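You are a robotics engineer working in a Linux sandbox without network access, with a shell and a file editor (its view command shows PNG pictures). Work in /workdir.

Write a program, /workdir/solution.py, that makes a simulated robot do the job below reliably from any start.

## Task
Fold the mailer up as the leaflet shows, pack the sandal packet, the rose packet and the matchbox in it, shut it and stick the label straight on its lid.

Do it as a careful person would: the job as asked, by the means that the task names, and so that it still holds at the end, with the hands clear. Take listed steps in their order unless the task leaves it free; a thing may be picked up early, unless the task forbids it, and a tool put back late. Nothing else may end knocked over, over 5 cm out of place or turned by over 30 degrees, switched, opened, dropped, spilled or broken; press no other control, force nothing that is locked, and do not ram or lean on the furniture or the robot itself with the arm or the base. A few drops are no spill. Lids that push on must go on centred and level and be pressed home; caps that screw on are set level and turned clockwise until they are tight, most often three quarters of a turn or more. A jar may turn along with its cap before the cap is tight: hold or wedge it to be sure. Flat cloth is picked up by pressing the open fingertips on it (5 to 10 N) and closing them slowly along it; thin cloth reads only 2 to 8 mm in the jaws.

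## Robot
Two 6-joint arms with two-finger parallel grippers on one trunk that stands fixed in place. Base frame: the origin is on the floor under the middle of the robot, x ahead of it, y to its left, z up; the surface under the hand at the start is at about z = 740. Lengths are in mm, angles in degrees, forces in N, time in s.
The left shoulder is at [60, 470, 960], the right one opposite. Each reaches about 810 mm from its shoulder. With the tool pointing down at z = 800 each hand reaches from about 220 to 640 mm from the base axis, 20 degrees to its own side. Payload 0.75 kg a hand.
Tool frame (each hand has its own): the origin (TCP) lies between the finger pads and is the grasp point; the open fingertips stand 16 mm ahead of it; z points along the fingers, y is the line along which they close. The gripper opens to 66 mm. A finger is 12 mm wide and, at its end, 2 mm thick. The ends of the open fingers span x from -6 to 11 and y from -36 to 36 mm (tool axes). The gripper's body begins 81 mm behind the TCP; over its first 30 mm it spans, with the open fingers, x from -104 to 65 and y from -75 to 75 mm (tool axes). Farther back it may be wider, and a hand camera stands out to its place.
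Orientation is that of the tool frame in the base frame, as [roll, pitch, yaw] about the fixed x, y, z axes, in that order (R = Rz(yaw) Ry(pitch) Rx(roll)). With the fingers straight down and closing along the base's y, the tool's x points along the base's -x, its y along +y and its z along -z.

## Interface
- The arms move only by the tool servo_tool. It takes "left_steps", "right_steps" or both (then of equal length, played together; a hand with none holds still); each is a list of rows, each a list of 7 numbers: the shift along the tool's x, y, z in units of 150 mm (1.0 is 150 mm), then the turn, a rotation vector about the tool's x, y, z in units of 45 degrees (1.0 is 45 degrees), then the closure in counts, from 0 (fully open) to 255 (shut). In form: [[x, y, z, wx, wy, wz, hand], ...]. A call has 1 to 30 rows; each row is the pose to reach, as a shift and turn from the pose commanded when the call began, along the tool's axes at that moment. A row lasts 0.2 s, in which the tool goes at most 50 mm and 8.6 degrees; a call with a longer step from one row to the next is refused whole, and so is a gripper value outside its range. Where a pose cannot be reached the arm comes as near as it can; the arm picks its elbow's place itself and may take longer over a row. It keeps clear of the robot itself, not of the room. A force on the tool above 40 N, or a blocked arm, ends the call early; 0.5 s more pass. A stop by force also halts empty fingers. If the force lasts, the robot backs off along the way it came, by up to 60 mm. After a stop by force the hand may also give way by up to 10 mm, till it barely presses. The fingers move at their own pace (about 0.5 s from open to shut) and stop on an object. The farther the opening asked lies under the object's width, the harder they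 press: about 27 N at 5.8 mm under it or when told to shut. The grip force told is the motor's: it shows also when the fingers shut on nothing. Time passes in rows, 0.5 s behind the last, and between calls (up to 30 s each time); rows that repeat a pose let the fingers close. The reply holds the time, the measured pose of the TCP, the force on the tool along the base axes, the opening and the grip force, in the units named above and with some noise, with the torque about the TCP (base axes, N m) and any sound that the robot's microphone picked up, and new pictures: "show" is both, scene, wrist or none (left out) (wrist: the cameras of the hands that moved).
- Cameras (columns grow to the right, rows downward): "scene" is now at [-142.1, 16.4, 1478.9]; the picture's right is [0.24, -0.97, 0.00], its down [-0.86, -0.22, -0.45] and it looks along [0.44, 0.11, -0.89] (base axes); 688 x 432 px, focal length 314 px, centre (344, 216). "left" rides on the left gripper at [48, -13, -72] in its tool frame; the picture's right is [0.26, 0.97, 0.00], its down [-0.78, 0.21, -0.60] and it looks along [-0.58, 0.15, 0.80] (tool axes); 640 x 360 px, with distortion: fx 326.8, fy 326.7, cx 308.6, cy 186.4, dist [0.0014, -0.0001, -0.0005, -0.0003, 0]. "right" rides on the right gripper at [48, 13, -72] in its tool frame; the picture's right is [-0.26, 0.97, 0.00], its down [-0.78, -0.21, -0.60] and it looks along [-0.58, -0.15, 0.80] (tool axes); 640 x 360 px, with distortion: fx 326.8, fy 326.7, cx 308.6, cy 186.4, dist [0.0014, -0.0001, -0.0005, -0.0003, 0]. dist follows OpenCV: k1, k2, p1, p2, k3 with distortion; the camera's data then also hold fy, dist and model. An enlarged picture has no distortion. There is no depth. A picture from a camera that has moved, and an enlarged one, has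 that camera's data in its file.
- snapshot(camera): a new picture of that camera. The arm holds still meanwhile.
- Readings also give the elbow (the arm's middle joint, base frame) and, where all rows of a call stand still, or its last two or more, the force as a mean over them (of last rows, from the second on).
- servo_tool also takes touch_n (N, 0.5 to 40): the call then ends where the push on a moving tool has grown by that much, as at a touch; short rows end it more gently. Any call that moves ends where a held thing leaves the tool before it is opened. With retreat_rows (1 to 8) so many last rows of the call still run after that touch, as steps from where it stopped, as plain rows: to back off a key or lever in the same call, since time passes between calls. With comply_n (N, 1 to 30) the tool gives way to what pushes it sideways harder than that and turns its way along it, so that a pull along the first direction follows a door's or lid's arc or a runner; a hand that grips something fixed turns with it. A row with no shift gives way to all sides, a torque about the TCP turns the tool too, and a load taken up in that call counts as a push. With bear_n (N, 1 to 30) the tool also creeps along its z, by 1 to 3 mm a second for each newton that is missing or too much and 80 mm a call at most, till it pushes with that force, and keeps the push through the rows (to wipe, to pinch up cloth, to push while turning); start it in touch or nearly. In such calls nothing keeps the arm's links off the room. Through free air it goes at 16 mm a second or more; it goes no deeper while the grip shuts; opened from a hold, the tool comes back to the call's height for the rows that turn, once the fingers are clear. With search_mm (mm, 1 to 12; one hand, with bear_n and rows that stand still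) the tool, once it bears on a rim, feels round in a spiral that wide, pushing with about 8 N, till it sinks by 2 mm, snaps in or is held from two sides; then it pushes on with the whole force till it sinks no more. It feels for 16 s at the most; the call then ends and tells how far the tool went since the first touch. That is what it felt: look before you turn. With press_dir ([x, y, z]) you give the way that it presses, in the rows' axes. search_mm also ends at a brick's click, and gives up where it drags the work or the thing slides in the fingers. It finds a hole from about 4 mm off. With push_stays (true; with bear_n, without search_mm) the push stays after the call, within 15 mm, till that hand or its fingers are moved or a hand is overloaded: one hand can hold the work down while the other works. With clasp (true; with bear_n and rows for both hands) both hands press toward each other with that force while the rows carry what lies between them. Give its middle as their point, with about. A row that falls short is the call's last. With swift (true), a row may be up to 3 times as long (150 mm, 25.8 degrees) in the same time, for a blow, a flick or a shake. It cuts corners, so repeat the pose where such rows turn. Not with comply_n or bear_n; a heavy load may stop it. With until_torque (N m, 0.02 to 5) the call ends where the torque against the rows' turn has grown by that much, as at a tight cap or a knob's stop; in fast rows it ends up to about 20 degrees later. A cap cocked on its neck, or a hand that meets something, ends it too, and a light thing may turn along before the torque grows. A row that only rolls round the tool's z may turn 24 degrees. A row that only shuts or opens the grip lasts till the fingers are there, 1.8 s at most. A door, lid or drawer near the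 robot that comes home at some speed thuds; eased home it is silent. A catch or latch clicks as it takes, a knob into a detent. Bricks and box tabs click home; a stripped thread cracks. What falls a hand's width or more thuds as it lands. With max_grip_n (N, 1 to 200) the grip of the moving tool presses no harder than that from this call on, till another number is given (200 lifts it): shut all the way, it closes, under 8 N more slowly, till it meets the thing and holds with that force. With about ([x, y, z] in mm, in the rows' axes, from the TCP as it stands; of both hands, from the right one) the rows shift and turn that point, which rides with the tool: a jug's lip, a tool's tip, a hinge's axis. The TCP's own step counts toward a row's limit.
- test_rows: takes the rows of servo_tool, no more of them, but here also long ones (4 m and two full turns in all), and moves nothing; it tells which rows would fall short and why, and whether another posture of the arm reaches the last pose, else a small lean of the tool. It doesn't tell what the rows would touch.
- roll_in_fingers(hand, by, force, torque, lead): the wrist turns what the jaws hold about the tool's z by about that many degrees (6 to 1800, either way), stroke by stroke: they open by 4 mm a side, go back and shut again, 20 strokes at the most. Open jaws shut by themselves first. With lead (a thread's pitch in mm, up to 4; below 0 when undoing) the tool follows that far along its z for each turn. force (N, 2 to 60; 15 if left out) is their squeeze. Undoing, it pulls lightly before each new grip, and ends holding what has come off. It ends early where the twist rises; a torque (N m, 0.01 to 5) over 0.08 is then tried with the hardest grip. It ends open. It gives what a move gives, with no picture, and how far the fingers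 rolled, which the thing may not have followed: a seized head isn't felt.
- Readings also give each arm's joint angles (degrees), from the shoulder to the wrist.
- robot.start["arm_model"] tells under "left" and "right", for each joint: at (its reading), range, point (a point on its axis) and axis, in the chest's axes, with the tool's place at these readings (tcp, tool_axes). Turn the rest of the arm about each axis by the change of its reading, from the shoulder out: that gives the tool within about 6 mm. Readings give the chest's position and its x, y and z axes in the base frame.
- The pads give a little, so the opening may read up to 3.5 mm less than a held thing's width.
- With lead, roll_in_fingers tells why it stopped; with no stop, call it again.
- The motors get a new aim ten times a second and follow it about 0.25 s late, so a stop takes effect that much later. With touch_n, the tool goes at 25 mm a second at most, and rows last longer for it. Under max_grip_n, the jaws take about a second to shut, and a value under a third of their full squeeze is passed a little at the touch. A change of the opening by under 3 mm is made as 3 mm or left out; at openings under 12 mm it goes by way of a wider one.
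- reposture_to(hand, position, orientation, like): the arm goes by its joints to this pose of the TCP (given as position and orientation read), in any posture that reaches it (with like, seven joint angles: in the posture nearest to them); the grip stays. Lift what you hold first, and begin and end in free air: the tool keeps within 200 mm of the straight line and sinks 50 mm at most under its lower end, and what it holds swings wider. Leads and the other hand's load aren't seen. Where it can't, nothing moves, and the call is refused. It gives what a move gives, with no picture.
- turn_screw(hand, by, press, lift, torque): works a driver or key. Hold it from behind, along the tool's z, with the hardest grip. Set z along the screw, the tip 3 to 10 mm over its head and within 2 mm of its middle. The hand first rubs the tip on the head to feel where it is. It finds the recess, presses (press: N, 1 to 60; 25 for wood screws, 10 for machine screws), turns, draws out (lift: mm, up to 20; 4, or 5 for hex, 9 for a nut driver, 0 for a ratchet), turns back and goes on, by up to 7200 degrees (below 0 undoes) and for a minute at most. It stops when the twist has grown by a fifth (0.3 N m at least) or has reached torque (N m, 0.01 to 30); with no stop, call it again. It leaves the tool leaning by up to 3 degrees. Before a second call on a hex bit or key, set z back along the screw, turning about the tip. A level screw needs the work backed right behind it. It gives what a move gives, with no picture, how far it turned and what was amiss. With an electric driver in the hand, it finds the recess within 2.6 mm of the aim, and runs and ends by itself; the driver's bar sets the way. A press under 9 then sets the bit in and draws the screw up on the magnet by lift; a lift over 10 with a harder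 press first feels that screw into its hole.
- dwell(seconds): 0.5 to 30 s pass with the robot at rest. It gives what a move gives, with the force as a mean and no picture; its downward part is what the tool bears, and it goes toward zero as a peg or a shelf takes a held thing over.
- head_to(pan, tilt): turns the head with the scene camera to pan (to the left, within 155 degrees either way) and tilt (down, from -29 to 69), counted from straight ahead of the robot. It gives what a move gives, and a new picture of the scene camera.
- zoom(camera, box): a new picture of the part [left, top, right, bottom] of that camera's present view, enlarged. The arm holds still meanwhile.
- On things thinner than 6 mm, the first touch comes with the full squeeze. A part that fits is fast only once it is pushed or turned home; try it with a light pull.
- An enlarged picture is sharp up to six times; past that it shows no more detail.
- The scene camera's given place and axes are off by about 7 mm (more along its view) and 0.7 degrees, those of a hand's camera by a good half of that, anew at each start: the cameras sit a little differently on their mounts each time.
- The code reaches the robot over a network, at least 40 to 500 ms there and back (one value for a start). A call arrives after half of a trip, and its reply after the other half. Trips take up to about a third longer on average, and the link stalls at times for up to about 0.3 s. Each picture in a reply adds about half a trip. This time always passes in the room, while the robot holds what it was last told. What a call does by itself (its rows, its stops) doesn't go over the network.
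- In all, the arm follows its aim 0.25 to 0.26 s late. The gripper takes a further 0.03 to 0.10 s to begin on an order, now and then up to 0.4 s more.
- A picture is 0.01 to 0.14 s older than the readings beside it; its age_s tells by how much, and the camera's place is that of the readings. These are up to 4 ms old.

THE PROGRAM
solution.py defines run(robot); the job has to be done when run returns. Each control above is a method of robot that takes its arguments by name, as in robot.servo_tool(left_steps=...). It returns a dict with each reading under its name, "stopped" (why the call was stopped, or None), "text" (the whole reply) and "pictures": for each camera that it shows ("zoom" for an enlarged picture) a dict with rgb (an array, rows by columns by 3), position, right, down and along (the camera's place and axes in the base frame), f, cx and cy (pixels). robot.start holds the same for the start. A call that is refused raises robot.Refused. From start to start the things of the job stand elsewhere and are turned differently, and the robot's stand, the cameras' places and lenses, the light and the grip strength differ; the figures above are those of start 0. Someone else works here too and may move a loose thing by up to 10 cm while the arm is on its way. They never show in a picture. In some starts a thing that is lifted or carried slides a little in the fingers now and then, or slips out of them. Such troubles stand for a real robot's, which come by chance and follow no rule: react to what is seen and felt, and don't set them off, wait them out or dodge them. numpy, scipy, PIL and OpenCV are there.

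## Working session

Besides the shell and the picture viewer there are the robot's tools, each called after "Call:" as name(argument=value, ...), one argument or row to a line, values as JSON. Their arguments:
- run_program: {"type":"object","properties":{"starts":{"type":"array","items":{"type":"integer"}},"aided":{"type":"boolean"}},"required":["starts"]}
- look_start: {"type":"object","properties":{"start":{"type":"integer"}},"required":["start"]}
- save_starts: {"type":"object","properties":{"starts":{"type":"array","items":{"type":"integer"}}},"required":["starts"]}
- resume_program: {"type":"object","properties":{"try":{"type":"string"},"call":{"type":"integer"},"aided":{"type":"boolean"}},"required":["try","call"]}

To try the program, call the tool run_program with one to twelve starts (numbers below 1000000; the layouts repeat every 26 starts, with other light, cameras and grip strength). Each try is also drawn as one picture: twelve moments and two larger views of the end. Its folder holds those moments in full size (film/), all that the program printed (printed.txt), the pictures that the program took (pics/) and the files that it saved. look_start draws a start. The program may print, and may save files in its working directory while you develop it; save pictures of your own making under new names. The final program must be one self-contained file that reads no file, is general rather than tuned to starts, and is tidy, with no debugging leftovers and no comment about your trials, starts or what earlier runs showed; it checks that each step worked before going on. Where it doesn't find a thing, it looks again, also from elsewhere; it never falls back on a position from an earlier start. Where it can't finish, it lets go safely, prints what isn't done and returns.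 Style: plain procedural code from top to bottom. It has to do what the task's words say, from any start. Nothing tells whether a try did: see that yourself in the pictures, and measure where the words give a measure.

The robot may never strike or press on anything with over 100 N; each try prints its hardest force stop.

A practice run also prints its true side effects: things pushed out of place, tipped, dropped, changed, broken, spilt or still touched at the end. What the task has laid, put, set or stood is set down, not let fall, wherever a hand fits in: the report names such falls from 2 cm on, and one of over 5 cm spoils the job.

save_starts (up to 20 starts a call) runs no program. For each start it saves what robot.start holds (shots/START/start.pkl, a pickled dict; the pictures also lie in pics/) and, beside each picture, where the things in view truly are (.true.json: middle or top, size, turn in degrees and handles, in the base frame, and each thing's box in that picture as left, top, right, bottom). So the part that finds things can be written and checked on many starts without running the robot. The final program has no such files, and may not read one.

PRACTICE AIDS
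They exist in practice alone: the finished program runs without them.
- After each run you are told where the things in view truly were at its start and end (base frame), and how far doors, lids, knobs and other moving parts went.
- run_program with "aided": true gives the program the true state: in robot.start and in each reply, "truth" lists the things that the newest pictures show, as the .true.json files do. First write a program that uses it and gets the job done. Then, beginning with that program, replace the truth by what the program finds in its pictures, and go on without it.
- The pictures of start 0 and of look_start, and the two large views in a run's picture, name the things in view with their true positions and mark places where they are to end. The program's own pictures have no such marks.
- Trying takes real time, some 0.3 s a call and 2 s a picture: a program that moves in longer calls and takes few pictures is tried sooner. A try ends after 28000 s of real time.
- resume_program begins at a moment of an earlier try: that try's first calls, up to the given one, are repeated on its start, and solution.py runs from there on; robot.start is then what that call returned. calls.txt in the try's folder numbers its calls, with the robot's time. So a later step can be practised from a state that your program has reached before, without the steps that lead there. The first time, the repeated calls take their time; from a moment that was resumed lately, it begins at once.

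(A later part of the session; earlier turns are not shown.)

```bash
cd /workdir; cat src/20_see.py src/22_track.py
```

```text
# ---------------------------------------------------------------- the flat blank

HALF_OUTLINE = [(11.2, -99), (83.3, -99), (83.3, -97.5), (105.5, -96), (130.3, -82), (130.3, -57), (127, -53.3),
                (133.8, -52), (133.8, -49.4), (184.9, -46.3), (184.9, -9.5), (187.8, -9), (187.8, 9), (184.9, 9.5),
                (184.9, 46.3), (133.8, 49.4), (133.8, 52), (127, 53.3), (130.3, 57), (130.3, 82), (105.5, 96),
                (83.3, 97.5), (80.3, 98.9), (90.7, 102.9), (100.8, 112.3), (109.5, 125.6), (117.5, 143), (117.5, 180.5),
                (78, 194), (78, 198), (73, 198), (73, 223), (71.6, 232.4), (65.3, 239.3), (55, 241.3)]
OUTLINE = np.array(HALF_OUTLINE + [(-x, y) for x, y in HALF_OUTLINE[::-1]] + [(-9, -92), (-4, -88.5), (4, -88.5), (9, -92)])


def edge_samples(polygon, step=4.0, shortest=9.0):
    """Points along an anticlockwise polygon, and the outward normals there."""
    points, normals = [], []
    for a, b in zip(polygon, np.roll(polygon, -1, 0)):
        length = np.linalg.norm(b - a)
        if length >= shortest:
            d = (b - a) / length
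            for t in np.linspace(3, length - 3, max(2, int(length / step))):
                points.append([*(a + d * t), 0])
                normals.append([d[1], -d[0], 0])
    return np.array(points), np.array(normals)


def warmth(rgb):
    """Red less blue; that as a share of the brightness, high on card and below zero on the table; and the brightness."""
    im = cv2.GaussianBlur(rgb.astype(np.float32), (0, 0), 0.7)
    red = im[..., 0] - im[..., 2]
    return red, red / (im.sum(2) + 20), im.sum(2)


def sample(image, uv):
    return map_coordinates(image, [uv[..., 1], uv[..., 0]], order=1, cval=np.nan)


def from_above(cam, x_range, y_range, pitch, height):
    """The picture laid on a level plane: rows run along the base's y, columns along its x."""
    x, y = np.meshgrid(np.arange(*x_range, pitch), np.arange(*y_range, pitch))
    uv = project(cam, np.stack([x, y, x * 0 + height], -1)).astype(np.float32)
    return cv2.remap(cam["rgb"], uv[..., 0], uv[..., 1], cv2.INTER_LINEAR)


def picture_normals(cam, points, along, outward):
    """Pixels of points on edges, and the edges' outward normals in the picture."""
    uv = project(cam, points)
    t = project(cam, points + along * 0.1) - uv
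    n = np.column_stack([t[:, 1], -t[:, 0]]) / np.linalg.norm(t, axis=1)[:, None]
    return uv, n * np.sign(((project(cam, points + outward * 0.1) - uv) * n).sum(1))[:, None]


def strongest(steps, offsets):
    """For each row of edge strengths, the offset of its peak and the peak's height."""
    top = steps.max(1, keepdims=True)
    near = abs(np.arange(steps.shape[1])[None] - steps.argmax(1)[:, None]) < 5
    weight = np.clip(steps - 0.6 * top, 0, None) * near
    return (weight * offsets).sum(1) / (weight.sum(1) + 1e-9), top[:, 0]


def card_edges(images, uv, normals, reach):
    """Where card gives way to table or white paper along each normal, within reach pixels."""
    offsets = np.arange(-reach - 3, reach + 3.01, 0.5)
    line = uv[:, None] + offsets[None, :, None] * normals[:, None]
    red, share, bright = (sample(image, line) for image in images)
    paper = (share[:, 12:] < np.minimum(0.09, share[:, :-12] - 0.06)) & (bright[:, 12:] > bright[:, :-12] * 1.1)
    crossing = (share[:, :-12] > 0.06) & ((share[:, 12:] < -0.02) | paper)
    shift, strength = strongest(np.nan_to_num(np.where(crossing, red[:, 4:-8] - red[:, 8:-4], 0)), offsets[6:-6])
    return uv + shift[:, None] * normals, strength > 5


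def fit_to_blank(cam, pose, reaches=(30, 16, 8, 4, 3)):
    """The camera, moved till the flat blank at pose fits its picture; None if it does not fit."""
    images = warmth(cam["rgb"])
    local, outward = edge_samples(OUTLINE)
    outward = outward @ rz(pose[2]).T
    for reach in reaches:
        points = place(pose, local)
        points[:, 2] += np.where(((cam["p"] - points) * outward).sum(1) > 0, 0.4, CARD)
        uv, normals = picture_normals(cam, points, np.cross(outward, UP), outward)
        found, ok = card_edges(images, uv, normals, reach)
        if ok.sum() < 60:
            return None

        def misfit(x):
            return np.r_[((project(nudged(cam, x), points[ok]) - found[ok]) * normals[ok]).sum(1), x * 0.02]

        fit = least_squares(misfit, np.zeros(6), loss="cauchy", f_scale=max(0.5, reach / 6))
        cam = nudged(cam, fit.x)
    return dict(cam, support=int(ok.sum())) if np.median(abs(fit.fun)) < 0.45 and ok.sum() > 80 else None


def zoom_on(points, margin=12):
    """An enlarged scene picture that holds all the points, with the scene camera's corrected pose."""
    wide = S["scene"]
    height, width = wide["rgb"].shape[:2]
    uv = project(wide, np.asarray(points))
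    low, high = uv.min(0) - margin, uv.max(0) + margin
    half = np.minimum(max((high[0] - low[0]) / width, (high[1] - low[1]) / height, 1 / 6), 1) * vec(width, height) / 2
    middle = np.clip((low + high) / 2, half, vec(width, height) - half)
    box = [int(round(x)) for x in (*(middle - half), *(middle + half))]
    return dict(camera_of(S["robot"].zoom(camera="scene", box=box)["pictures"]["zoom"]), p=wide["p"], R=wide["R"])


def blank_pose_seen(cam, pose):
    """The flat blank's pose near a rough one, with the camera's pose taken as right; None if it does not fit."""
    fitted = fit_to_blank(cam, pose)
    if fitted is None:
        return None
    corners = place(pose, np.c_[OUTLINE, np.full(len(OUTLINE), CARD)])
    uv = project(fitted, corners)
    fit = least_squares(lambda x: (project(cam, place(x, np.c_[OUTLINE, np.full(len(OUTLINE), CARD)])) - uv).ravel(), pose)
    return fit.x


# ---------------------------------------------------------------- calibration

def finger_edges(opening):
    """Points on the fingers' outlines as a hand camera sees them (tool axes), with directions along and outward."""
    near, far = vec(7.6, opening / 2, 16), vec(-2.3, opening / 2, 16)
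    back = near + vec(0, 2.3, 0)
    lines = [(near, far, vec(0, -0.5, 1), np.linspace(0.2, 0.8, 6)),
             (far, far + vec(-0.353, 0.096, -1) * 35, vec(-1, -1, 0), np.linspace(0.1, 1, 10)),
             (back, back + vec(0.198, 0.443, -1) * 35, vec(1, 1, 0), np.linspace(0.1, 1, 10))]
    rows = [np.array([a + (b - a) * t, unit(b - a), out]) * vec(1, side, 1)
            for side in (1, -1) for a, b, out, ts in lines for t in ts]
    return np.array(rows).transpose(1, 0, 2)


def find_fingers(mounted, pictures, opening):
    """The fingers' outline in the pictures of a hand camera whose pose is given in the tool's axes."""
    points, along, outward = finger_edges(opening)
    bright = cv2.GaussianBlur(np.mean([rgb.max(2) for rgb in pictures], 0).astype(np.float32), (0, 0), 0.7)
    level = np.log(bright + 25)

    def contrast(shift):
        uv, n = picture_normals(nudged(mounted, np.r_[shift, 0, 0, 0]), points, along, outward)
        return np.nanmean(np.clip(sample(level, uv + 4 * n) - sample(level, uv - 4 * n), -0.4, 0.4))

    grid = np.arange(-12, 12.1, 2)
    shift = max((vec(x, y, z) for x in grid for y in grid for z in (-9, -6, -3, 0, 3, 6, 9)), key=contrast)
    for reach in (10, 6, 3):
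        uv, n = picture_normals(nudged(mounted, np.r_[shift, 0, 0, 0]), points, along, outward)
        offsets = np.arange(-reach - 1, reach + 1.01, 0.5)
        line = np.nan_to_num(sample(bright, uv[:, None] + offsets[None, :, None] * n[:, None]))
        found = uv + strongest(line[:, 2:] - line[:, :-2], offsets[1:-1])[0][:, None] * n
        shift = least_squares(lambda x: ((project(nudged(mounted, np.r_[x, 0, 0, 0]), points) - found) * n).sum(1),
                              shift, loss="cauchy", f_scale=reach / 6).x
    return points, found, n


def viewing_poses(hand, target):
    """Poses from which a hand's camera sees the target, with the wrist bent and rolled in many ways."""
    side = SIDE[hand]
    out = unit((target - shoulder(hand)) * vec(1, 1, 0))
    across = np.cross(UP, out) * side
    poses = []
    for lean, sideways, roll in ((5, 0, -40), (25, 20, -110), (15, -28, 30), (35, -10, 100), (45, 10, 150), (0, 15, 60)):
        along = unit(-UP + out * np.tan(np.radians(lean)) + across * np.tan(np.radians(sideways)))
        R = tool_axes(along, across * side) @ rz(-roll * side)
        look = R @ vec(-0.58, 0.15 * side, 0.80)
        p = target - unit(look - UP * 0.35) * 290 - R @ vec(48, -13 * side, -72)
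        p = np.clip(p, vec(270, -200, 890), vec(500, 250, 1000))
        for _ in range(30):
            if reachable(hand, p, R) and joints_for(hand, p, R)[2] > 40:
                poses.append((p, R))
                break
            p = p - out * 10
    return poses


def survey(hand, blank):
    """Look at the flat blank from several poses; each view tells where the hand's camera truly was."""
    views, pictures = [], []
    for p, R in viewing_poses(hand, place(blank, (0, 50, 0))):
        if play({hand: rows_swing(hand, p, R, OPEN, rest=3)}, show="wrist"):
            continue
        reply = S["reply"]
        told = camera_of(reply["pictures"][hand])
        tcp, axes = read_pose(reply, hand)
        mounted = dict(told, p=axes.T @ (told["p"] - tcp), R=axes.T @ told["R"])
        pictures.append(told["rgb"])
        for twist in (0, -4, 4):
            fitted = fit_to_blank(nudged(told, np.r_[0, 0, 0, axes[:, 2] * twist]), blank)
            if fitted is not None:
                views.append((read_joints(reply, hand), fitted))
                break
    play({hand: rows_swing(hand, *parked(hand))})
    if len(views) < 4:
        return None
    return dict(views=views, mounted=mounted, fingers=find_fingers(mounted, pictures, reply[hand + "_opening"]))


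def solve_calibration(surveys, blank):
    """Joint offsets and camera mounts of both arms, and the blank's true pose, that explain all the views."""
    spread = np.r_[np.tile([1.5, 0.4, 0.4, 3, 2, 5, 4, 4, 4, 0.4, 0.4, 0.4], 2), 15, 15, 2]

    def misfit(x):
        errors = [x / spread * 0.6]
        shift = rz(x[26])
        for k, hand in enumerate(HANDS):
            own = x[12 * k:12 * k + 12]
            mounted = nudged(surveys[hand]["mounted"], own[6:])
            for q, seen in surveys[hand]["views"]:
                p, R = forward(hand, q + own[:6])
                axes = shift @ seen["R"] @ mounted["R"].T
                centre = shift @ (seen["p"] - place(blank, (0, 0, 0))) + place(blank, (0, 0, 0)) + vec(x[24], x[25], 0)
                errors.append(np.r_[centre - axes @ mounted["p"] - p, turn_of(axes @ R.T) * 4])
            points, found, normals = surveys[hand]["fingers"]
            errors.append(((project(mounted, points) - found) * normals).sum(1))
        return np.concatenate(errors)

    fit = least_squares(misfit, np.zeros(27))
    fit = least_squares(misfit, fit.x, loss="soft_l1", f_scale=0.7)
    for k, hand in enumerate(HANDS):
        S["offset"][hand] = fit.x[12 * k:12 * k + 6]
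        S["mount"][hand] = nudged(surveys[hand]["mounted"], fit.x[12 * k + 6:12 * k + 12])
    return blank + fit.x[24:], float(np.sqrt(np.mean(fit.fun**2)))


def find_blank():
    """Find the flat blank in the scene picture."""
    for _ in range(3):
        cam = zoom_on([(x, y, TABLE) for x in (200, 680) for y in (-300, 400)], margin=0)
        rough, score = search_mailer(cam)
        if score > 0.45:
            cam = zoom_on(place(rough, np.c_[OUTLINE, OUTLINE[:, 0] * 0]))
            pose = blank_pose_seen(cam, rough)
            if pose is not None:
                return pose, cam
    raise Failed("the flat mailer was not found")


def calibrate():
    """Use the flat blank as a target to learn where the fingers and the cameras truly are."""
    play({hand: rows_swing(hand, *parked(hand), OPEN) for hand in HANDS})
    S["scene"] = camera_of(S["robot"].head_to(pan=2, tilt=50)["pictures"]["scene"])
    blank, cam = find_blank()
    for _ in range(4):
        surveys = {hand: survey(hand, blank) for hand in HANDS}
        before, (blank, cam) = blank, find_blank()
        if None in surveys.values() or np.abs(wrap(blank - before)).max() > 1.0:
            continue
        true_blank, error = solve_calibration(surveys, blank)
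        fitted = fit_to_blank(cam, true_blank, (60, 30, 16, 8, 4, 3))
        note("calibrated", [len(s["views"]) for s in surveys.values()], error, true_blank, S["offset"])
        if error < 1.2 and fitted is not None:
            S["scene"].update(p=fitted["p"], R=fitted["R"])
            S["box"] = true_blank
            return
    raise Failed("the arms could not be calibrated on the blank")


# ---------------------------------------------------------------- the mailer in a picture

def list_rims():
    """Points round all panels: each one's panel, place in the flat blank, way outward, and whether it is on a cut."""
    rows = []
    for k, (name, (_, _, _, outline)) in enumerate(PANELS.items()):
        creases = [panel[1:3] for other, panel in PANELS.items() if name in (other, panel[0]) and panel[0]]
        for p, n in zip(*edge_samples(np.array(outline, float), 5.0, 7.0)):
            rows.append((k, *p[:2], CARD / 2, *n, all(abs((p[:2] - spot) @ out) > 1 for spot, out in creases)))
    rows = np.array(rows)
    return rows[:, 0].astype(int), rows[:, 1:4], rows[:, 4:7], rows[:, 7] > 0


def map_panels():
    chart = np.full((400, 400), 255, np.uint8)
    for k, (_, _, _, outline) in enumerate(PANELS.values()):
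        cv2.fillPoly(chart, [np.round(np.array(outline) + (200, 120)).astype(np.int32)], k)
    return chart


RIM_PANEL, RIM_POINTS, RIM_OUTWARD, RIM_CUT = list_rims()
PANEL_CHART = map_panels()
GRID = np.argwhere(PANEL_CHART[::7, ::7] < 255) * 7
FLAT_PANEL = np.r_[RIM_PANEL, PANEL_CHART[GRID[:, 0], GRID[:, 1]]]
FLAT = np.r_[RIM_POINTS, np.c_[GRID[:, ::-1] - (200, 120), np.zeros(len(GRID))]]


def panel_frames(pose, angles):
    """The turns and shifts that take each panel's points from the flat blank to the base frame."""
    frames = {"floor": (rz(pose[2]), vec(pose[0], pose[1], TABLE))}
    for name, (parent, crease, out, _) in list(PANELS.items())[1:]:
        pivot, M = vec(*crease, CARD / 2), turn(vec(out[1], -out[0], 0) * angles[name])
        frames[name] = frames[parent][0] @ M, frames[parent][0] @ (pivot - M @ pivot) + frames[parent][1]
    return np.array([f[0] for f in frames.values()]), np.array([f[1] for f in frames.values()])


def carried(frames, panels, points):
    return np.einsum("nij,nj->ni", frames[0][panels], points) + frames[1][panels]


def mailer_mask(cam, frames):
    mask = np.zeros(cam["rgb"].shape[:2], np.uint8)
    for (_, _, _, outline), M, shift in zip(PANELS.values(), *frames):
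        for z in (0, CARD):
            corners = project(cam, np.c_[outline, np.full(len(outline), z)] @ M.T + shift)
            cv2.fillPoly(mask, [np.round(corners * 16).astype(np.int32)], 1, shift=4)
    return cv2.morphologyEx(mask, cv2.MORPH_CLOSE, np.ones((7, 7), np.uint8))


def hidden_by_mailer(cam, frames, points):
    hidden = np.zeros(len(points), bool)
    for k, (M, shift) in enumerate(zip(*frames)):
        eye, ends = (cam["p"] - shift) @ M - UP * CARD / 2, (points - shift) @ M - UP * CARD / 2
        crossing = eye + (ends - eye) * (eye[2] / (eye[2] - ends[:, 2:] + 1e-9))
        u, v = np.clip(crossing[:, :2] + (200, 120), 0, 399).astype(int).T
        hidden |= (ends[:, 2] * np.sign(eye[2]) < -1) & (PANEL_CHART[v, u] == k)
    return hidden


def in_view(cam, uv):
    """Which pixels lie in the picture and are not covered by an arm."""
    inside = np.all((uv > 4) & (uv < vec(*cam["rgb"].shape[1::-1]) - 5), 1)
    for centres, radii in cam.get("arms", ()):
        sizes = cam["f"] * radii / ((centres - cam["p"]) @ cam["R"][:, 2])
        inside &= np.all(np.linalg.norm(uv[:, None] - project(cam, centres), axis=2) > sizes + 3, 1)
    return inside


def rim_normals(cam, frames):
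    """The rim points' pixels, the rims' normals there, and whether a rim is seen from the side well enough."""
    uv = project(cam, carried(frames, RIM_PANEL, RIM_POINTS))
    along = project(cam, carried(frames, RIM_PANEL, RIM_POINTS + np.cross(RIM_OUTWARD, UP))) - uv
    length = np.linalg.norm(along, axis=1, keepdims=True)
    return uv, along[:, ::-1] * (1, -1) / (length + 1e-9), length[:, 0] > 0.3 * np.median(length)


def outline_marks(cam, frames, images, reach):
    """Points on the mailer's outline: their panels, places in the flat blank, normals, where they were found, and if."""
    uv, normals, clear = rim_normals(cam, frames)
    thick = ((project(cam, carried(frames, RIM_PANEL, RIM_POINTS + UP * CARD / 2)) - uv) * normals).sum(1)
    mask = mailer_mask(cam, frames).astype(float)
    ahead, behind = (sample(mask, uv + sign * normals * (abs(thick)[:, None] + 2.5)) for sign in (1, -1))
    keep, sign = (abs(behind - ahead) > 0.9) & clear & in_view(cam, uv), np.sign(behind - ahead)
    points, normals = (RIM_POINTS + np.outer(np.sign(thick) * sign, UP) * CARD / 2)[keep], (normals * sign[:, None])[keep]
    found, ok = card_edges(images, project(cam, carried(frames, RIM_PANEL[keep], points)), normals, reach)
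    return RIM_PANEL[keep], points, normals, found, ok


def flute_marks(cam, frames, images, reach):
    """The same for cut edges that face the camera, which the pattern of their flutes tells from shadows."""
    uv, normals, clear = rim_normals(cam, frames)
    points = carried(frames, RIM_PANEL, RIM_POINTS)
    facing = ((carried(frames, RIM_PANEL, RIM_POINTS + RIM_OUTWARD) - points) * (cam["p"] - points)).sum(1)
    keep = RIM_CUT & clear & (facing > 0.6 * np.linalg.norm(cam["p"] - points, axis=1)) & ~hidden_by_mailer(cam, frames, points)
    keep &= in_view(cam, uv)
    uv, normals, offsets = uv[keep], normals[keep], np.arange(-reach, reach + 0.01, 0.5)
    line = uv[:, None] + offsets[None, :, None] * normals[:, None]
    patch = sample(cam["rgb"][..., 0].astype(np.float32), line[:, :, None] + np.arange(-6, 7)[:, None] * (normals[:, ::-1] * (1, -1))[:, None, None])
    ripple = np.median(abs(patch[..., 4:] - 2 * patch[..., 2:-2] + patch[..., :-4]), 2) / (patch.mean(2) + 30)
    shift, strength = strongest(np.nan_to_num(ripple * (sample(images[1], line) > 0.08)), offsets)
    return RIM_PANEL[keep], RIM_POINTS[keep], normals, uv + shift[:, None] * normals, strength > 0.15


def fit_mailer(cam, pose, angles, doubts, reaches=(24, 12, 6, 3)):
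    """The mailer's pose, and the angles of the creases named in doubts (each with its spread), that fit its edges.
    Also the share of its outline that was found where it should be."""
    images, names = warmth(cam["rgb"]), list(doubts)
    start = np.r_[pose, [angles[name] for name in names]]
    x, spread, share = start, np.r_[30, 30, 10, list(doubts.values())], 0.0

    def frames_of(x):
        return panel_frames(x, {**angles, **dict(zip(names, x[3:]))})

    for reach in reaches:
        outline, flutes = (marks(cam, frames_of(x), images, reach) for marks in (outline_marks, flute_marks))
        panels, points, normals, found = (np.concatenate([a[outline[4]], b[flutes[4]]]) for a, b in zip(outline[:4], flutes))
        if outline[4].sum() < 20:
            return pose, angles, 0.0

        def misfit(x):
            return np.r_[((project(cam, carried(frames_of(x), panels, points)) - found) * normals).sum(1), (x - start) / spread * 2]

        def loss(z):
            return np.where(np.arange(len(z)) < len(panels), [np.log1p(z), 1 / (1 + z), -1 / (1 + z)**2], [z, z * 0 + 1, z * 0])

        fit = least_squares(misfit, x, loss=loss, f_scale=max(0.8, reach / 4), xtol=1e-4, max_nfev=15)
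        x, share = fit.x, (abs(fit.fun[:outline[4].sum()]) < 1.5).sum() / len(outline[4])
    return x[:3], {**angles, **dict(zip(names, x[3:]))}, share


def search_mailer(cam):
    """Rough pose of the mailer, folded as last seen, and how well the picture bears it out (0 to 1)."""
    pitch, x0, y0, size = 4.0, 60, -460, 72
    share = warmth(from_above(cam, (x0, 900), (y0, 560), pitch, TABLE))[1]
    votes = ((share > 0.09) & (share < 0.36)).astype(np.float32) - (share < -0.02)
    best = (-1, None)
    for yaw in range(-180, 180, 3):
        shape = np.zeros((2 * size + 1, 2 * size + 1), np.uint8)
        for (_, _, _, outline), M, shift in zip(PANELS.values(), *panel_frames(vec(*S["box"][:2], yaw), S["angles"])):
            rays = np.c_[outline, np.zeros(len(outline))] @ M.T + shift - cam["p"]
            shadow = cam["p"][:2] + rays[:, :2] * (TABLE - cam["p"][2]) / rays[:, 2:]
            cv2.fillPoly(shape, [np.round(((shadow - S["box"][:2]) / pitch + size) * 16).astype(np.int32)], 1, shift=4)
        band = cv2.dilate(shape, np.ones((9, 9), np.uint8)) - shape
        kernel = (shape / shape.sum() - band / band.sum()).astype(np.float32) / 2
        _, score, _, (u, v) = cv2.minMaxLoc(cv2.filter2D(votes, -1, kernel, borderType=cv2.BORDER_CONSTANT))
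        if score > best[0]:
            best = (score, vec(x0 + u * pitch, y0 + v * pitch, yaw))
    return best[1], best[0]
```

```bash
cd /workdir; cat src/24_things.py src/25_hand.py src/26_room.py src/40_pack.py
```

```text
# ---------------------------------------------------------------- the goods and the label in a picture

GOODS = {"sandal packet": (38, 70, 22), "rose packet": (38, 70, 22), "matchbox": (37, 56, 17)}
SIZES = {**GOODS, "label": (60, 80, 0)}
HUES = {"sandal packet": [(27, 10, 0.55)], "rose packet": [(-12, 22, 0.25)], "matchbox": [(48, 10, 0.58), (13, 9, 0.25)]}
FEEDER_TOP = 75.0


def likeness(rgb, name):
    """How much each pixel looks like that thing, from 0 to 1. HUES has its colours: hue, leeway, least saturation."""
    hue, saturation, value = cv2.cvtColor(cv2.GaussianBlur(rgb.astype(np.float32), (0, 0), 0.6), cv2.COLOR_RGB2HSV).transpose(2, 0, 1)
    if name == "label":
        return np.clip((value / np.median(value) - 1.1) * 2.5, 0, 1) * np.clip((0.36 - saturation) * 12, 0, 1)
    like = np.max([np.clip((width - abs(wrap(hue - middle))) / 4 + 0.5, 0, 1) * np.clip((saturation - least) * 10 + 0.5, 0, 1)
                   for middle, width, least in HUES[name]], 0) * np.clip(value / 12 - 1, 0, 1)
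    return cv2.morphologyEx(like, cv2.MORPH_CLOSE, np.ones((5, 5)))


def block_corners(pose, size, base):
    return place(pose, [(x * size[0] / 2, y * size[1] / 2, base + z * size[2]) for x in (-1, 1) for y in (-1, 1) for z in (0, 1)])


def block_guesses(cam, image, size, base):
    """The few poses on the table where the image is high within the block and low around it."""
    pitch, x0, y0, half = 3.0, 170, -560, 26
    plan = from_above(dict(cam, rgb=image), (x0, 790), (y0, 560), pitch, TABLE + base + size[2] / 2)
    grid = np.stack(np.meshgrid(*[np.arange(-half, half + 1) * pitch] * 2), -1)
    scores = []
    for yaw in range(0, 180, 10):
        outside = (abs(grid @ rz(yaw)[:2, :2]) - vec(*size[:2]) / 2).max(2)
        inner, band = outside < 0, abs(outside - 8 - size[2] / 2) < 5
        scores.append(cv2.filter2D(plan, -1, (inner / inner.sum() - band / band.sum()).astype(np.float32)))
    scores, guesses = np.array(scores), []
    while len(guesses) < 4 and scores.max() > 0.25:
        k, v, u = np.unravel_index(scores.argmax(), scores.shape)
        guesses.append(vec(x0 + u * pitch, y0 + v * pitch, 10 * k))
        scores[:, max(0, v - 12):v + 13, max(0, u - 12):u + 13] = 0
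    return guesses


def fit_block(cam, image, pose, size, base):
    """The pose at which a block's outline lies on the image's edges, and the share of the outline that does."""
    scale = cam["f"] / np.linalg.norm(place(pose, (0, 0, base)) - cam["p"])
    for reach in np.array([12, 7, 4, 2.5]) * scale + 1:
        hull = cv2.convexHull(project(cam, block_corners(pose, size, base)).astype(np.float32), returnPoints=False)[:, 0]
        corners = block_corners(np.zeros(3), size, base)[hull] - UP * TABLE
        sides = [(a + (b - a) * t, b - a) for a, b in zip(corners, np.roll(corners, -1, 0))
                 for t in np.linspace(0.1, 0.9, int(np.linalg.norm(b - a) / 3))]
        local, along = np.array(sides).transpose(1, 0, 2)
        uv = project(cam, place(pose, local))
        seen = in_view(cam, uv)
        normals = (project(cam, place(pose, local + along * 0.01)) - uv)[:, ::-1] * (1, -1)
        normals *= (np.sign((normals * (uv - uv.mean(0))).sum(1)) / np.linalg.norm(normals, axis=1))[:, None]
        offsets, gap = np.arange(-reach, reach + 0.01, 0.5), max(1.2, scale)
        inner, outer, beyond = (sample(image, uv[:, None] + (offsets + d)[None, :, None] * normals[:, None]) for d in (-gap, gap, 4 * gap))
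        shift, strength = strongest(np.nan_to_num(inner - np.maximum(outer, beyond)), offsets)
        found, ok = uv + shift[:, None] * normals, (strength > 0.3) & seen
        if ok.sum() < 15:
            return pose, 0.0
        fit = least_squares(lambda x: ((project(cam, place(x, local[ok])) - found[ok]) * normals[ok]).sum(1), pose,
                            loss="cauchy", f_scale=reach / 4)
        pose = fit.x
    return pose, (abs(fit.fun) < 0.4 + 1.1 * scale).sum() / max(seen.sum(), len(seen) / 2)


def find_thing(cam, name, base, near=None, least=0.55):
    """The pose of a good or the label that lies at that height, near a pose or anywhere in the picture; or None."""
    image, size = likeness(cam["rgb"], name), SIZES[name]
    fits = [fit_block(cam, image, guess, size, base) for guess in (block_guesses(cam, image, size, base) if near is None else [near])]
    pose, share = max(fits, key=lambda fit: fit[1], default=(None, 0))
    S["share"] = sorted(round(float(f[1]), 2) for f in fits)
    return pose if share > least else None


# ---------------------------------------------------------------- hand poses

def counts(opening):
    return int(round(np.clip(255 * (1 - opening / 66), 0, 255)))


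def opening_of(hand):
    return S["reply"][hand + "_opening"]


def leaning(towards, closing, mount):
    """Tool axes from directions in the mailer's axes: where the wrist lies from the fingertips, the line along
    which the fingers close, and the side on which the bulky camera mount is to stand."""
    R = tool_axes(-way(*towards), way(*closing))
    return R if R[:, 0] @ way(*mount) < 0 else R @ rz(180)


def tip_at(point, R, side=0, opening=0.0):
    """TCP pose that puts a fingertip (that on the side of a direction, or the middle of both) at a point."""
    finger = np.sign(R[:, 1] @ side) if np.ndim(side) else 0
    return point - R @ (TIP + vec(0, finger * opening / 2, 0)), R


def tip_of(hand, side=0):
    p, R = pose_of(hand)
    return p - tip_at(np.zeros(3), R, side, opening_of(hand))[0]


def corner_drop(R):
    """How far a fingertip's lower corner lies under the middle of its end."""
    return 5 * abs(R[2, 0])


def move(hand, poses, step=20.0, opening=None, rest=0, **options):
    grip = None if opening is None else counts(opening)
    return play({hand: rows_through(hand, poses, step, grip, rest)}, **options)


def shifted(pose, by):
    return pose[0] + by, pose[1]


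def wait(seconds):
    S["reply"] = S["robot"].dwell(seconds=seconds)


# ---------------------------------------------------------------- keeping clear of things

def arm_balls(hand, q, opening):
    """Balls that together hold a hand and its forearm: their centres and radii. q are the true joints."""
    p, R = forward(hand, q)
    balls = [(-82, 0, -100, 28), (50, -13 * SIDE[hand], -78, 14)] + [(0, 0, z, 33) for z in (-130, -165, -200)]
    for s in (1, -1):
        balls += [(2 - 3 * t, s * (opening / 2 + 2 + 12 * t), 16 - 70 * t, 4 + 16 * t) for t in (0.05, 0.2, 0.4, 0.65, 1)]
        balls += [(0, s * y, z, 22) for y in (20, 55) for z in (-88, -110)]
    if hand == "right" and S["carrying"] in GOODS:
        balls += [(x, 0, 12, 24) for x in (-20, 20)]
    if hand == "left" and S["carrying"] == "label":
        balls += [(x, 0, z, 18) for x in (-20, 20) for z in (35, 75)]
    balls, fore = np.array(balls), (rz(q[0]) @ ry(q[1] + q[2] - 90))[:, 0]
    forearm = p - R[:, 2] * HAND - np.outer(np.arange(35, FOREARM, 35), fore)
    return np.vstack([p + balls[:, :3] @ R.T, forearm]), np.r_[balls[:, 3], np.full(len(forearm), 34)]


def balls_now(hand):
    return arm_balls(hand, S["aim"][hand] + S["offset"][hand], 66 * (1 - S["grip"][hand] / 255))


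def block_points(pose, size, shift=(0, 0, 0)):
    """Points all through a block that stands on the table."""
    axes = [np.linspace(-a / 2, a / 2, int(a / 9) + 2) for a in size]
    return place(pose, np.stack(np.meshgrid(*axes), -1).reshape(-1, 3) + (0, 0, size[2] / 2) + shift)


def mailer_points():
    return carried(panel_frames(S["box"], S["angles"]), FLAT_PANEL, FLAT)


def obstacles(without=None, mailer=True):
    goods = [block_points(pose, GOODS[name]) for name, pose in S["goods"].items() if name not in (without, S["carrying"])]
    return cKDTree(np.vstack([S["clutter"], *goods] + [mailer_points()] * mailer))


def room_for(hand, q, opening, things):
    """How far the hand, at these joints, keeps from the things, the robot's plate and the other arm."""
    centres, radii = arm_balls(hand, q + S["offset"][hand], opening)
    others, other_radii = balls_now(other(hand))
    plate = np.hypot(np.maximum(centres[:, 0] - 190, 0), np.maximum(centres[:, 2] - 830, 0))
    arm = (np.linalg.norm(centres[:, None] - others, axis=2) - other_radii).min(1)
    return (np.min([things.query(centres, distance_upper_bound=80)[0], plate, arm, centres[:, 2] - TABLE + 8], 0) - radii).min()


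def plan_swing(hand, goal, opening):
    """A path of the joints to a goal, bowed upward, inward or aside as little as it takes to keep clear."""
    start, things, t = S["aim"][hand], obstacles(), np.linspace(0, 1, 41)[:, None]
    ends = [(forward(hand, q)[0], room_for(hand, q, opening, things)) for q in (start, goal)]
    bows = [vec(aside * SIDE[hand], -up - inward / 2, inward, 0, up / 2, 0)
            for up in (0, 5, 10, 17, 26, 36) for inward in (0, 14, 30) for aside in (0, 8, 18, 32)]
    best = (-np.inf, None)
    for bow in sorted(bows, key=np.linalg.norm):
        path = start + (goal - start) * t * t * (3 - 2 * t) + np.sin(np.pi * t) * bow
        path = np.clip(path, np.minimum(JOINT_LOW + 3, np.minimum(start, goal)), np.maximum(JOINT_HIGH - 3, np.maximum(start, goal)))
        spare = np.inf
        for q in path[1:-1]:
            p = forward(hand, q)[0]
            wanted = min(22, *[room - 3 + 0.2 * np.linalg.norm(p - end) for end, room in ends])
            spare = min(spare, room_for(hand, q, opening, things) - wanted)
            if spare <= best[0]:
                break
        if spare > best[0]:
            best = (spare, path)
        if spare >= 0:
            break
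    if best[0] < 0: note("  tight swing", hand, best[0], [e[1] for e in ends])
    return best[1]


def swing(hand, pose, opening=None, rest=0, **options):
    """Take the hand through the air to a pose."""
    now, S["trim"][hand] = 66 * (1 - S["grip"][hand] / 255), np.zeros(6)
    path = plan_swing(hand, joints_for(hand, *pose), now if opening is None else max(now, opening))
    return play({hand: rows_along(hand, path, None if opening is None else counts(opening), rest)}, **options)


def park(*hands):
    for hand in sorted(hands, key=lambda hand: -aim_of(hand)[0][2]):
        if np.linalg.norm(aim_of(hand)[0] - parked(hand)[0]) > 20:
            swing(hand, parked(hand))


def other(hand):
    return HANDS[hand == "left"]


# ---------------------------------------------------------------- looking

def scene_view(points, margin=12):
    return dict(zoom_on(points, margin), arms=[balls_now(hand) for hand in HANDS])


def whole_table():
    return scene_view([(x, y, TABLE) for x in (220, 700) for y in (-360, 400)], 0)


def hand_view(hand):
    """The newest picture of a hand's camera, with the camera's true pose."""
    p, R = pose_of(hand)
    centres, radii = arm_balls(hand, read_joints(S["reply"], hand) + S["offset"][hand], opening_of(hand))
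    fingers, mount = (centres - p) @ R[:, 2] > -40, S["mount"][hand]
    return dict(S["reply"]["pictures"][hand], p=p + R @ mount["p"], R=R @ mount["R"], arms=[(centres[fingers], radii[fingers])])


def look(doubts=None):
    """With the hands out of the way, find the mailer again, and the angles of those creases that are in doubt.
    doubts gives each one's likely angle and by how much that may be off."""
    park(*HANDS)
    doubts = {**{name: (S["angles"][name], 1.5) for name in ("front", "back")}, **(doubts or {})}
    before, spreads = S["box"], {name: spread for name, (_, spread) in doubts.items()}
    guesses = [{**S["angles"], **{name: angle for name, (angle, _) in doubts.items()}}, S["angles"]]
    for attempt in range(3):
        if attempt:
            S["angles"] = guesses[attempt - 1]
            S["box"] = search_mailer(whole_table())[0]
        S["angles"] = guesses[0]
        cam, fits = scene_view(mailer_points(), 18), []
        for angles in guesses:
            fits.append(fit_mailer(cam, S["box"], angles, spreads))
            if fits[-1][2] > 0.85:
                break
        pose, angles, share = max(fits, key=lambda fit: fit[2])
        if share > 0.55:
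            S["box"], S["angles"] = vec(*pose[:2], wrap(pose[2] + 90) - 90), angles
            note("look", [round(float(f[2]), 2) for f in fits], seen_against_truth(spreads))
            return
        note("  lost %.2f" % share, pose, angles_now())
        S["box"] = before
    raise Failed("the mailer was lost from sight")


def find_on_table(name, near=None):
    """Measure a good or the label in a close view; look for it all over the table if it is not near that pose."""
    base = FEEDER_TOP if name == "label" else CARD / 2
    sides = [(130, 450), (-60, 300)] if name == "label" else [(-400, 40), (-140, 300), (-540, -160)]
    for side in [None] + sides + sides[:1]:
        if side:
            near = find_thing(scene_view([(x, y, TABLE + base) for x in (260, 700) for y in side], 0), name, base, least=0.45)
        if near is not None:
            pose = find_thing(scene_view(block_corners(near, SIZES[name], base)), name, base, near, 0.6)
            note(name, S["share"], thing_against_truth(name, pose))
            if pose is not None:
                return vec(*pose[:2], wrap(pose[2] + 90, 180) - 90)
    raise Failed(f"the {name} was not found")


def find_clutter():
    """Note where the things stand that are no part of the job: whatever is not the table's colour, and the feeder."""
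    cam, pitch = scene_view([(x, y, TABLE) for x in (250, 720) for y in (-500, 320)], 0), 5
    plan = from_above(cam, (250, 720), (-500, 320), pitch, TABLE)
    hue, saturation, _ = cv2.cvtColor(plan.astype(np.float32), cv2.COLOR_RGB2HSV).transpose(2, 0, 1)
    vivid = (abs(hue - 195) > 38) & (saturation > 0.33)
    v, u = np.nonzero(cv2.morphologyEx(((warmth(plan)[1] > -0.015) | vivid).astype(np.uint8), cv2.MORPH_OPEN, np.ones((3, 3))))
    spots = np.c_[250 + u * pitch, -500 + v * pitch, u * 0 + TABLE]
    feeder = np.vstack([block_points(S["label"], (120, 118, FEEDER_TOP), (0, 42, 0)),
                        block_points(S["label"], (60, 24, 1), (0, -28, FEEDER_TOP))])
    known = np.vstack([mailer_points(), feeder] + [block_points(pose, GOODS[name]) for name, pose in S["goods"].items()])
    spots = spots[cKDTree(project(cam, known)).query(project(cam, spots))[0] > 12 * cam["f"] / 900]
    S["clutter"] = np.vstack([spots + UP * z for z in (8, 28, 46)] + [feeder])


# ---------------------------------------------------------------- the goods

BERTHS = {"sandal packet": -44, "rose packet": 44, "matchbox": 0}
GENTLE = 9
ALL_HOLDS = sorted(((flip, lean, sideways) for flip in (0, 1) for lean in range(-40, 41, 5) for sideways in (0, -8, 8, -14, 14)),
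                   key=lambda hold: abs(hold[1]) + 3 * abs(hold[2]))
PACKING_HOLDS = [(flip, lean, 0) for lean in (15, 20, 25, 10) for flip in (0, 1)]


def good_grasp(pose, hold, height=0.0):
    """TCP pose that holds a good across its width. hold is (half turns, lean along it, lean across it)."""
    flip, lean, sideways = hold
    R = rz(pose[2] + 180 * flip) @ ry(sideways) @ rx(lean) @ tool_axes(-UP, vec(1, 0, 0))
    return tip_at(place(pose, (0, 0, height + 8 + 10 * abs(sin(sideways)))), R)


def can_hold(name, pose, hold, things):
    return (all(reachable("right", *good_grasp(pose, hold, z)) for z in (0, 60))
            and room_for("right", joints_for("right", *good_grasp(pose, hold)), GOODS[name][0] + 14, things) > 2)


def holds_for(name, pose, holds):
    things = obstacles(name)
    return (hold for hold in holds if can_hold(name, pose, hold, things))


def pick(name, hold):
    """Lift a good, if the hand's camera still shows it in its place. Tells whether it is in the hand."""
    pose, (width, _, height) = S["goods"][name], GOODS[name]
    swing("right", good_grasp(pose, hold, 60), width + 16, max_grip_n=200)
    move("right", [good_grasp(pose, hold, height + 4)], step=12, rest=2, show="wrist")
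    trim("right")
    seen = find_thing(hand_view("right"), name, CARD / 2, pose, 0.45)
    note("  hover", name, S["share"], None if seen is None else seen - pose)
    if seen is not None and np.linalg.norm(seen - pose) < 9:
        move("right", [good_grasp(pose, hold)], step=8, rest=2)
        move("right", [good_grasp(pose, hold)], opening=0, rest=6, max_grip_n=GENTLE)
        note(name, state("right"), S["reply"]["right_grasp_force"])
        S["carrying"] = name
        move("right", [good_grasp(pose, hold, 6), good_grasp(pose, hold, 30)], step=10)
    return still_holds(name)


def still_holds(name):
    if S["carrying"] and S["reply"]["right_grasp_force"] < 2:
        wait(1.5)
    if abs(opening_of("right") - GOODS[name][0]) > 6:
        S["carrying"] = None
    return S["carrying"] == name


def set_down(name, pose, hold, floor, slack):
    """Lower the held good till it stands on a floor at that height, open by some slack, and lift the hand."""
    move("right", [good_grasp(pose, hold, floor + 26)], step=10, rest=1)
    trim("right")
    move("right", [good_grasp(pose, hold, floor + 1), (*good_grasp(pose, hold, floor - 0.5), -UP)], step=5, rest=2)
    note(name, state("right"))
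    S["carrying"], S["goods"][name] = None, pose
    move("right", [good_grasp(pose, hold, floor)], opening=GOODS[name][0] + slack, rest=2, max_grip_n=200)
    move("right", [good_grasp(pose, hold, z) for z in (20, 64)], step=12)


def find_goods(names):
    park(*HANDS)
    for name in names:
        S["goods"][name] = find_on_table(name, S["goods"].get(name))


def berth(x, y=4):
    return vec(*at(x, y, 0)[:2], S["box"][2])


def is_packed(name):
    """Whether the good's colour shows inside the tray."""
    inside = place(S["box"], [(x, y, GOODS[name][2]) for x in range(-76, 77, 3) for y in range(-46, 47, 3)])
    cam = scene_view(inside)
    area = np.nansum(sample(likeness(cam["rgb"], name), project(cam, inside))) * 9
    note("  packed?", name, area / GOODS[name][0] / GOODS[name][1], goods_in_box())
    return area > 0.45 * GOODS[name][0] * GOODS[name][1]


def pack(name):
    """Carry a good over the tray's right side into its berth. The hand leans away from the wall beside the berth."""
    find_goods([name])
    hold = next(holds_for(name, S["goods"][name], PACKING_HOLDS), None)
    if hold is None:
        put_aside(name)
    elif pick(name, hold):
        side, level = np.sign(BERTHS[name]), (0, *hold[1:])
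        leant, goal = (0, hold[1], -10 * side), berth(BERTHS[name])
        swing("right", good_grasp(berth(150, -10), level, 32))
        if still_holds(name):
            move("right", [good_grasp(berth(135, -10), level, 58), good_grasp(berth(50), level, 58), good_grasp(goal, leant, 58)], step=25)
        if still_holds(name):
            set_down(name, goal, leant, CARD + 1.5 * abs(side), 7 if side else 3.5)
    look()
    if is_packed(name):
        S["packed"].append(name)
        del S["goods"][name]
```

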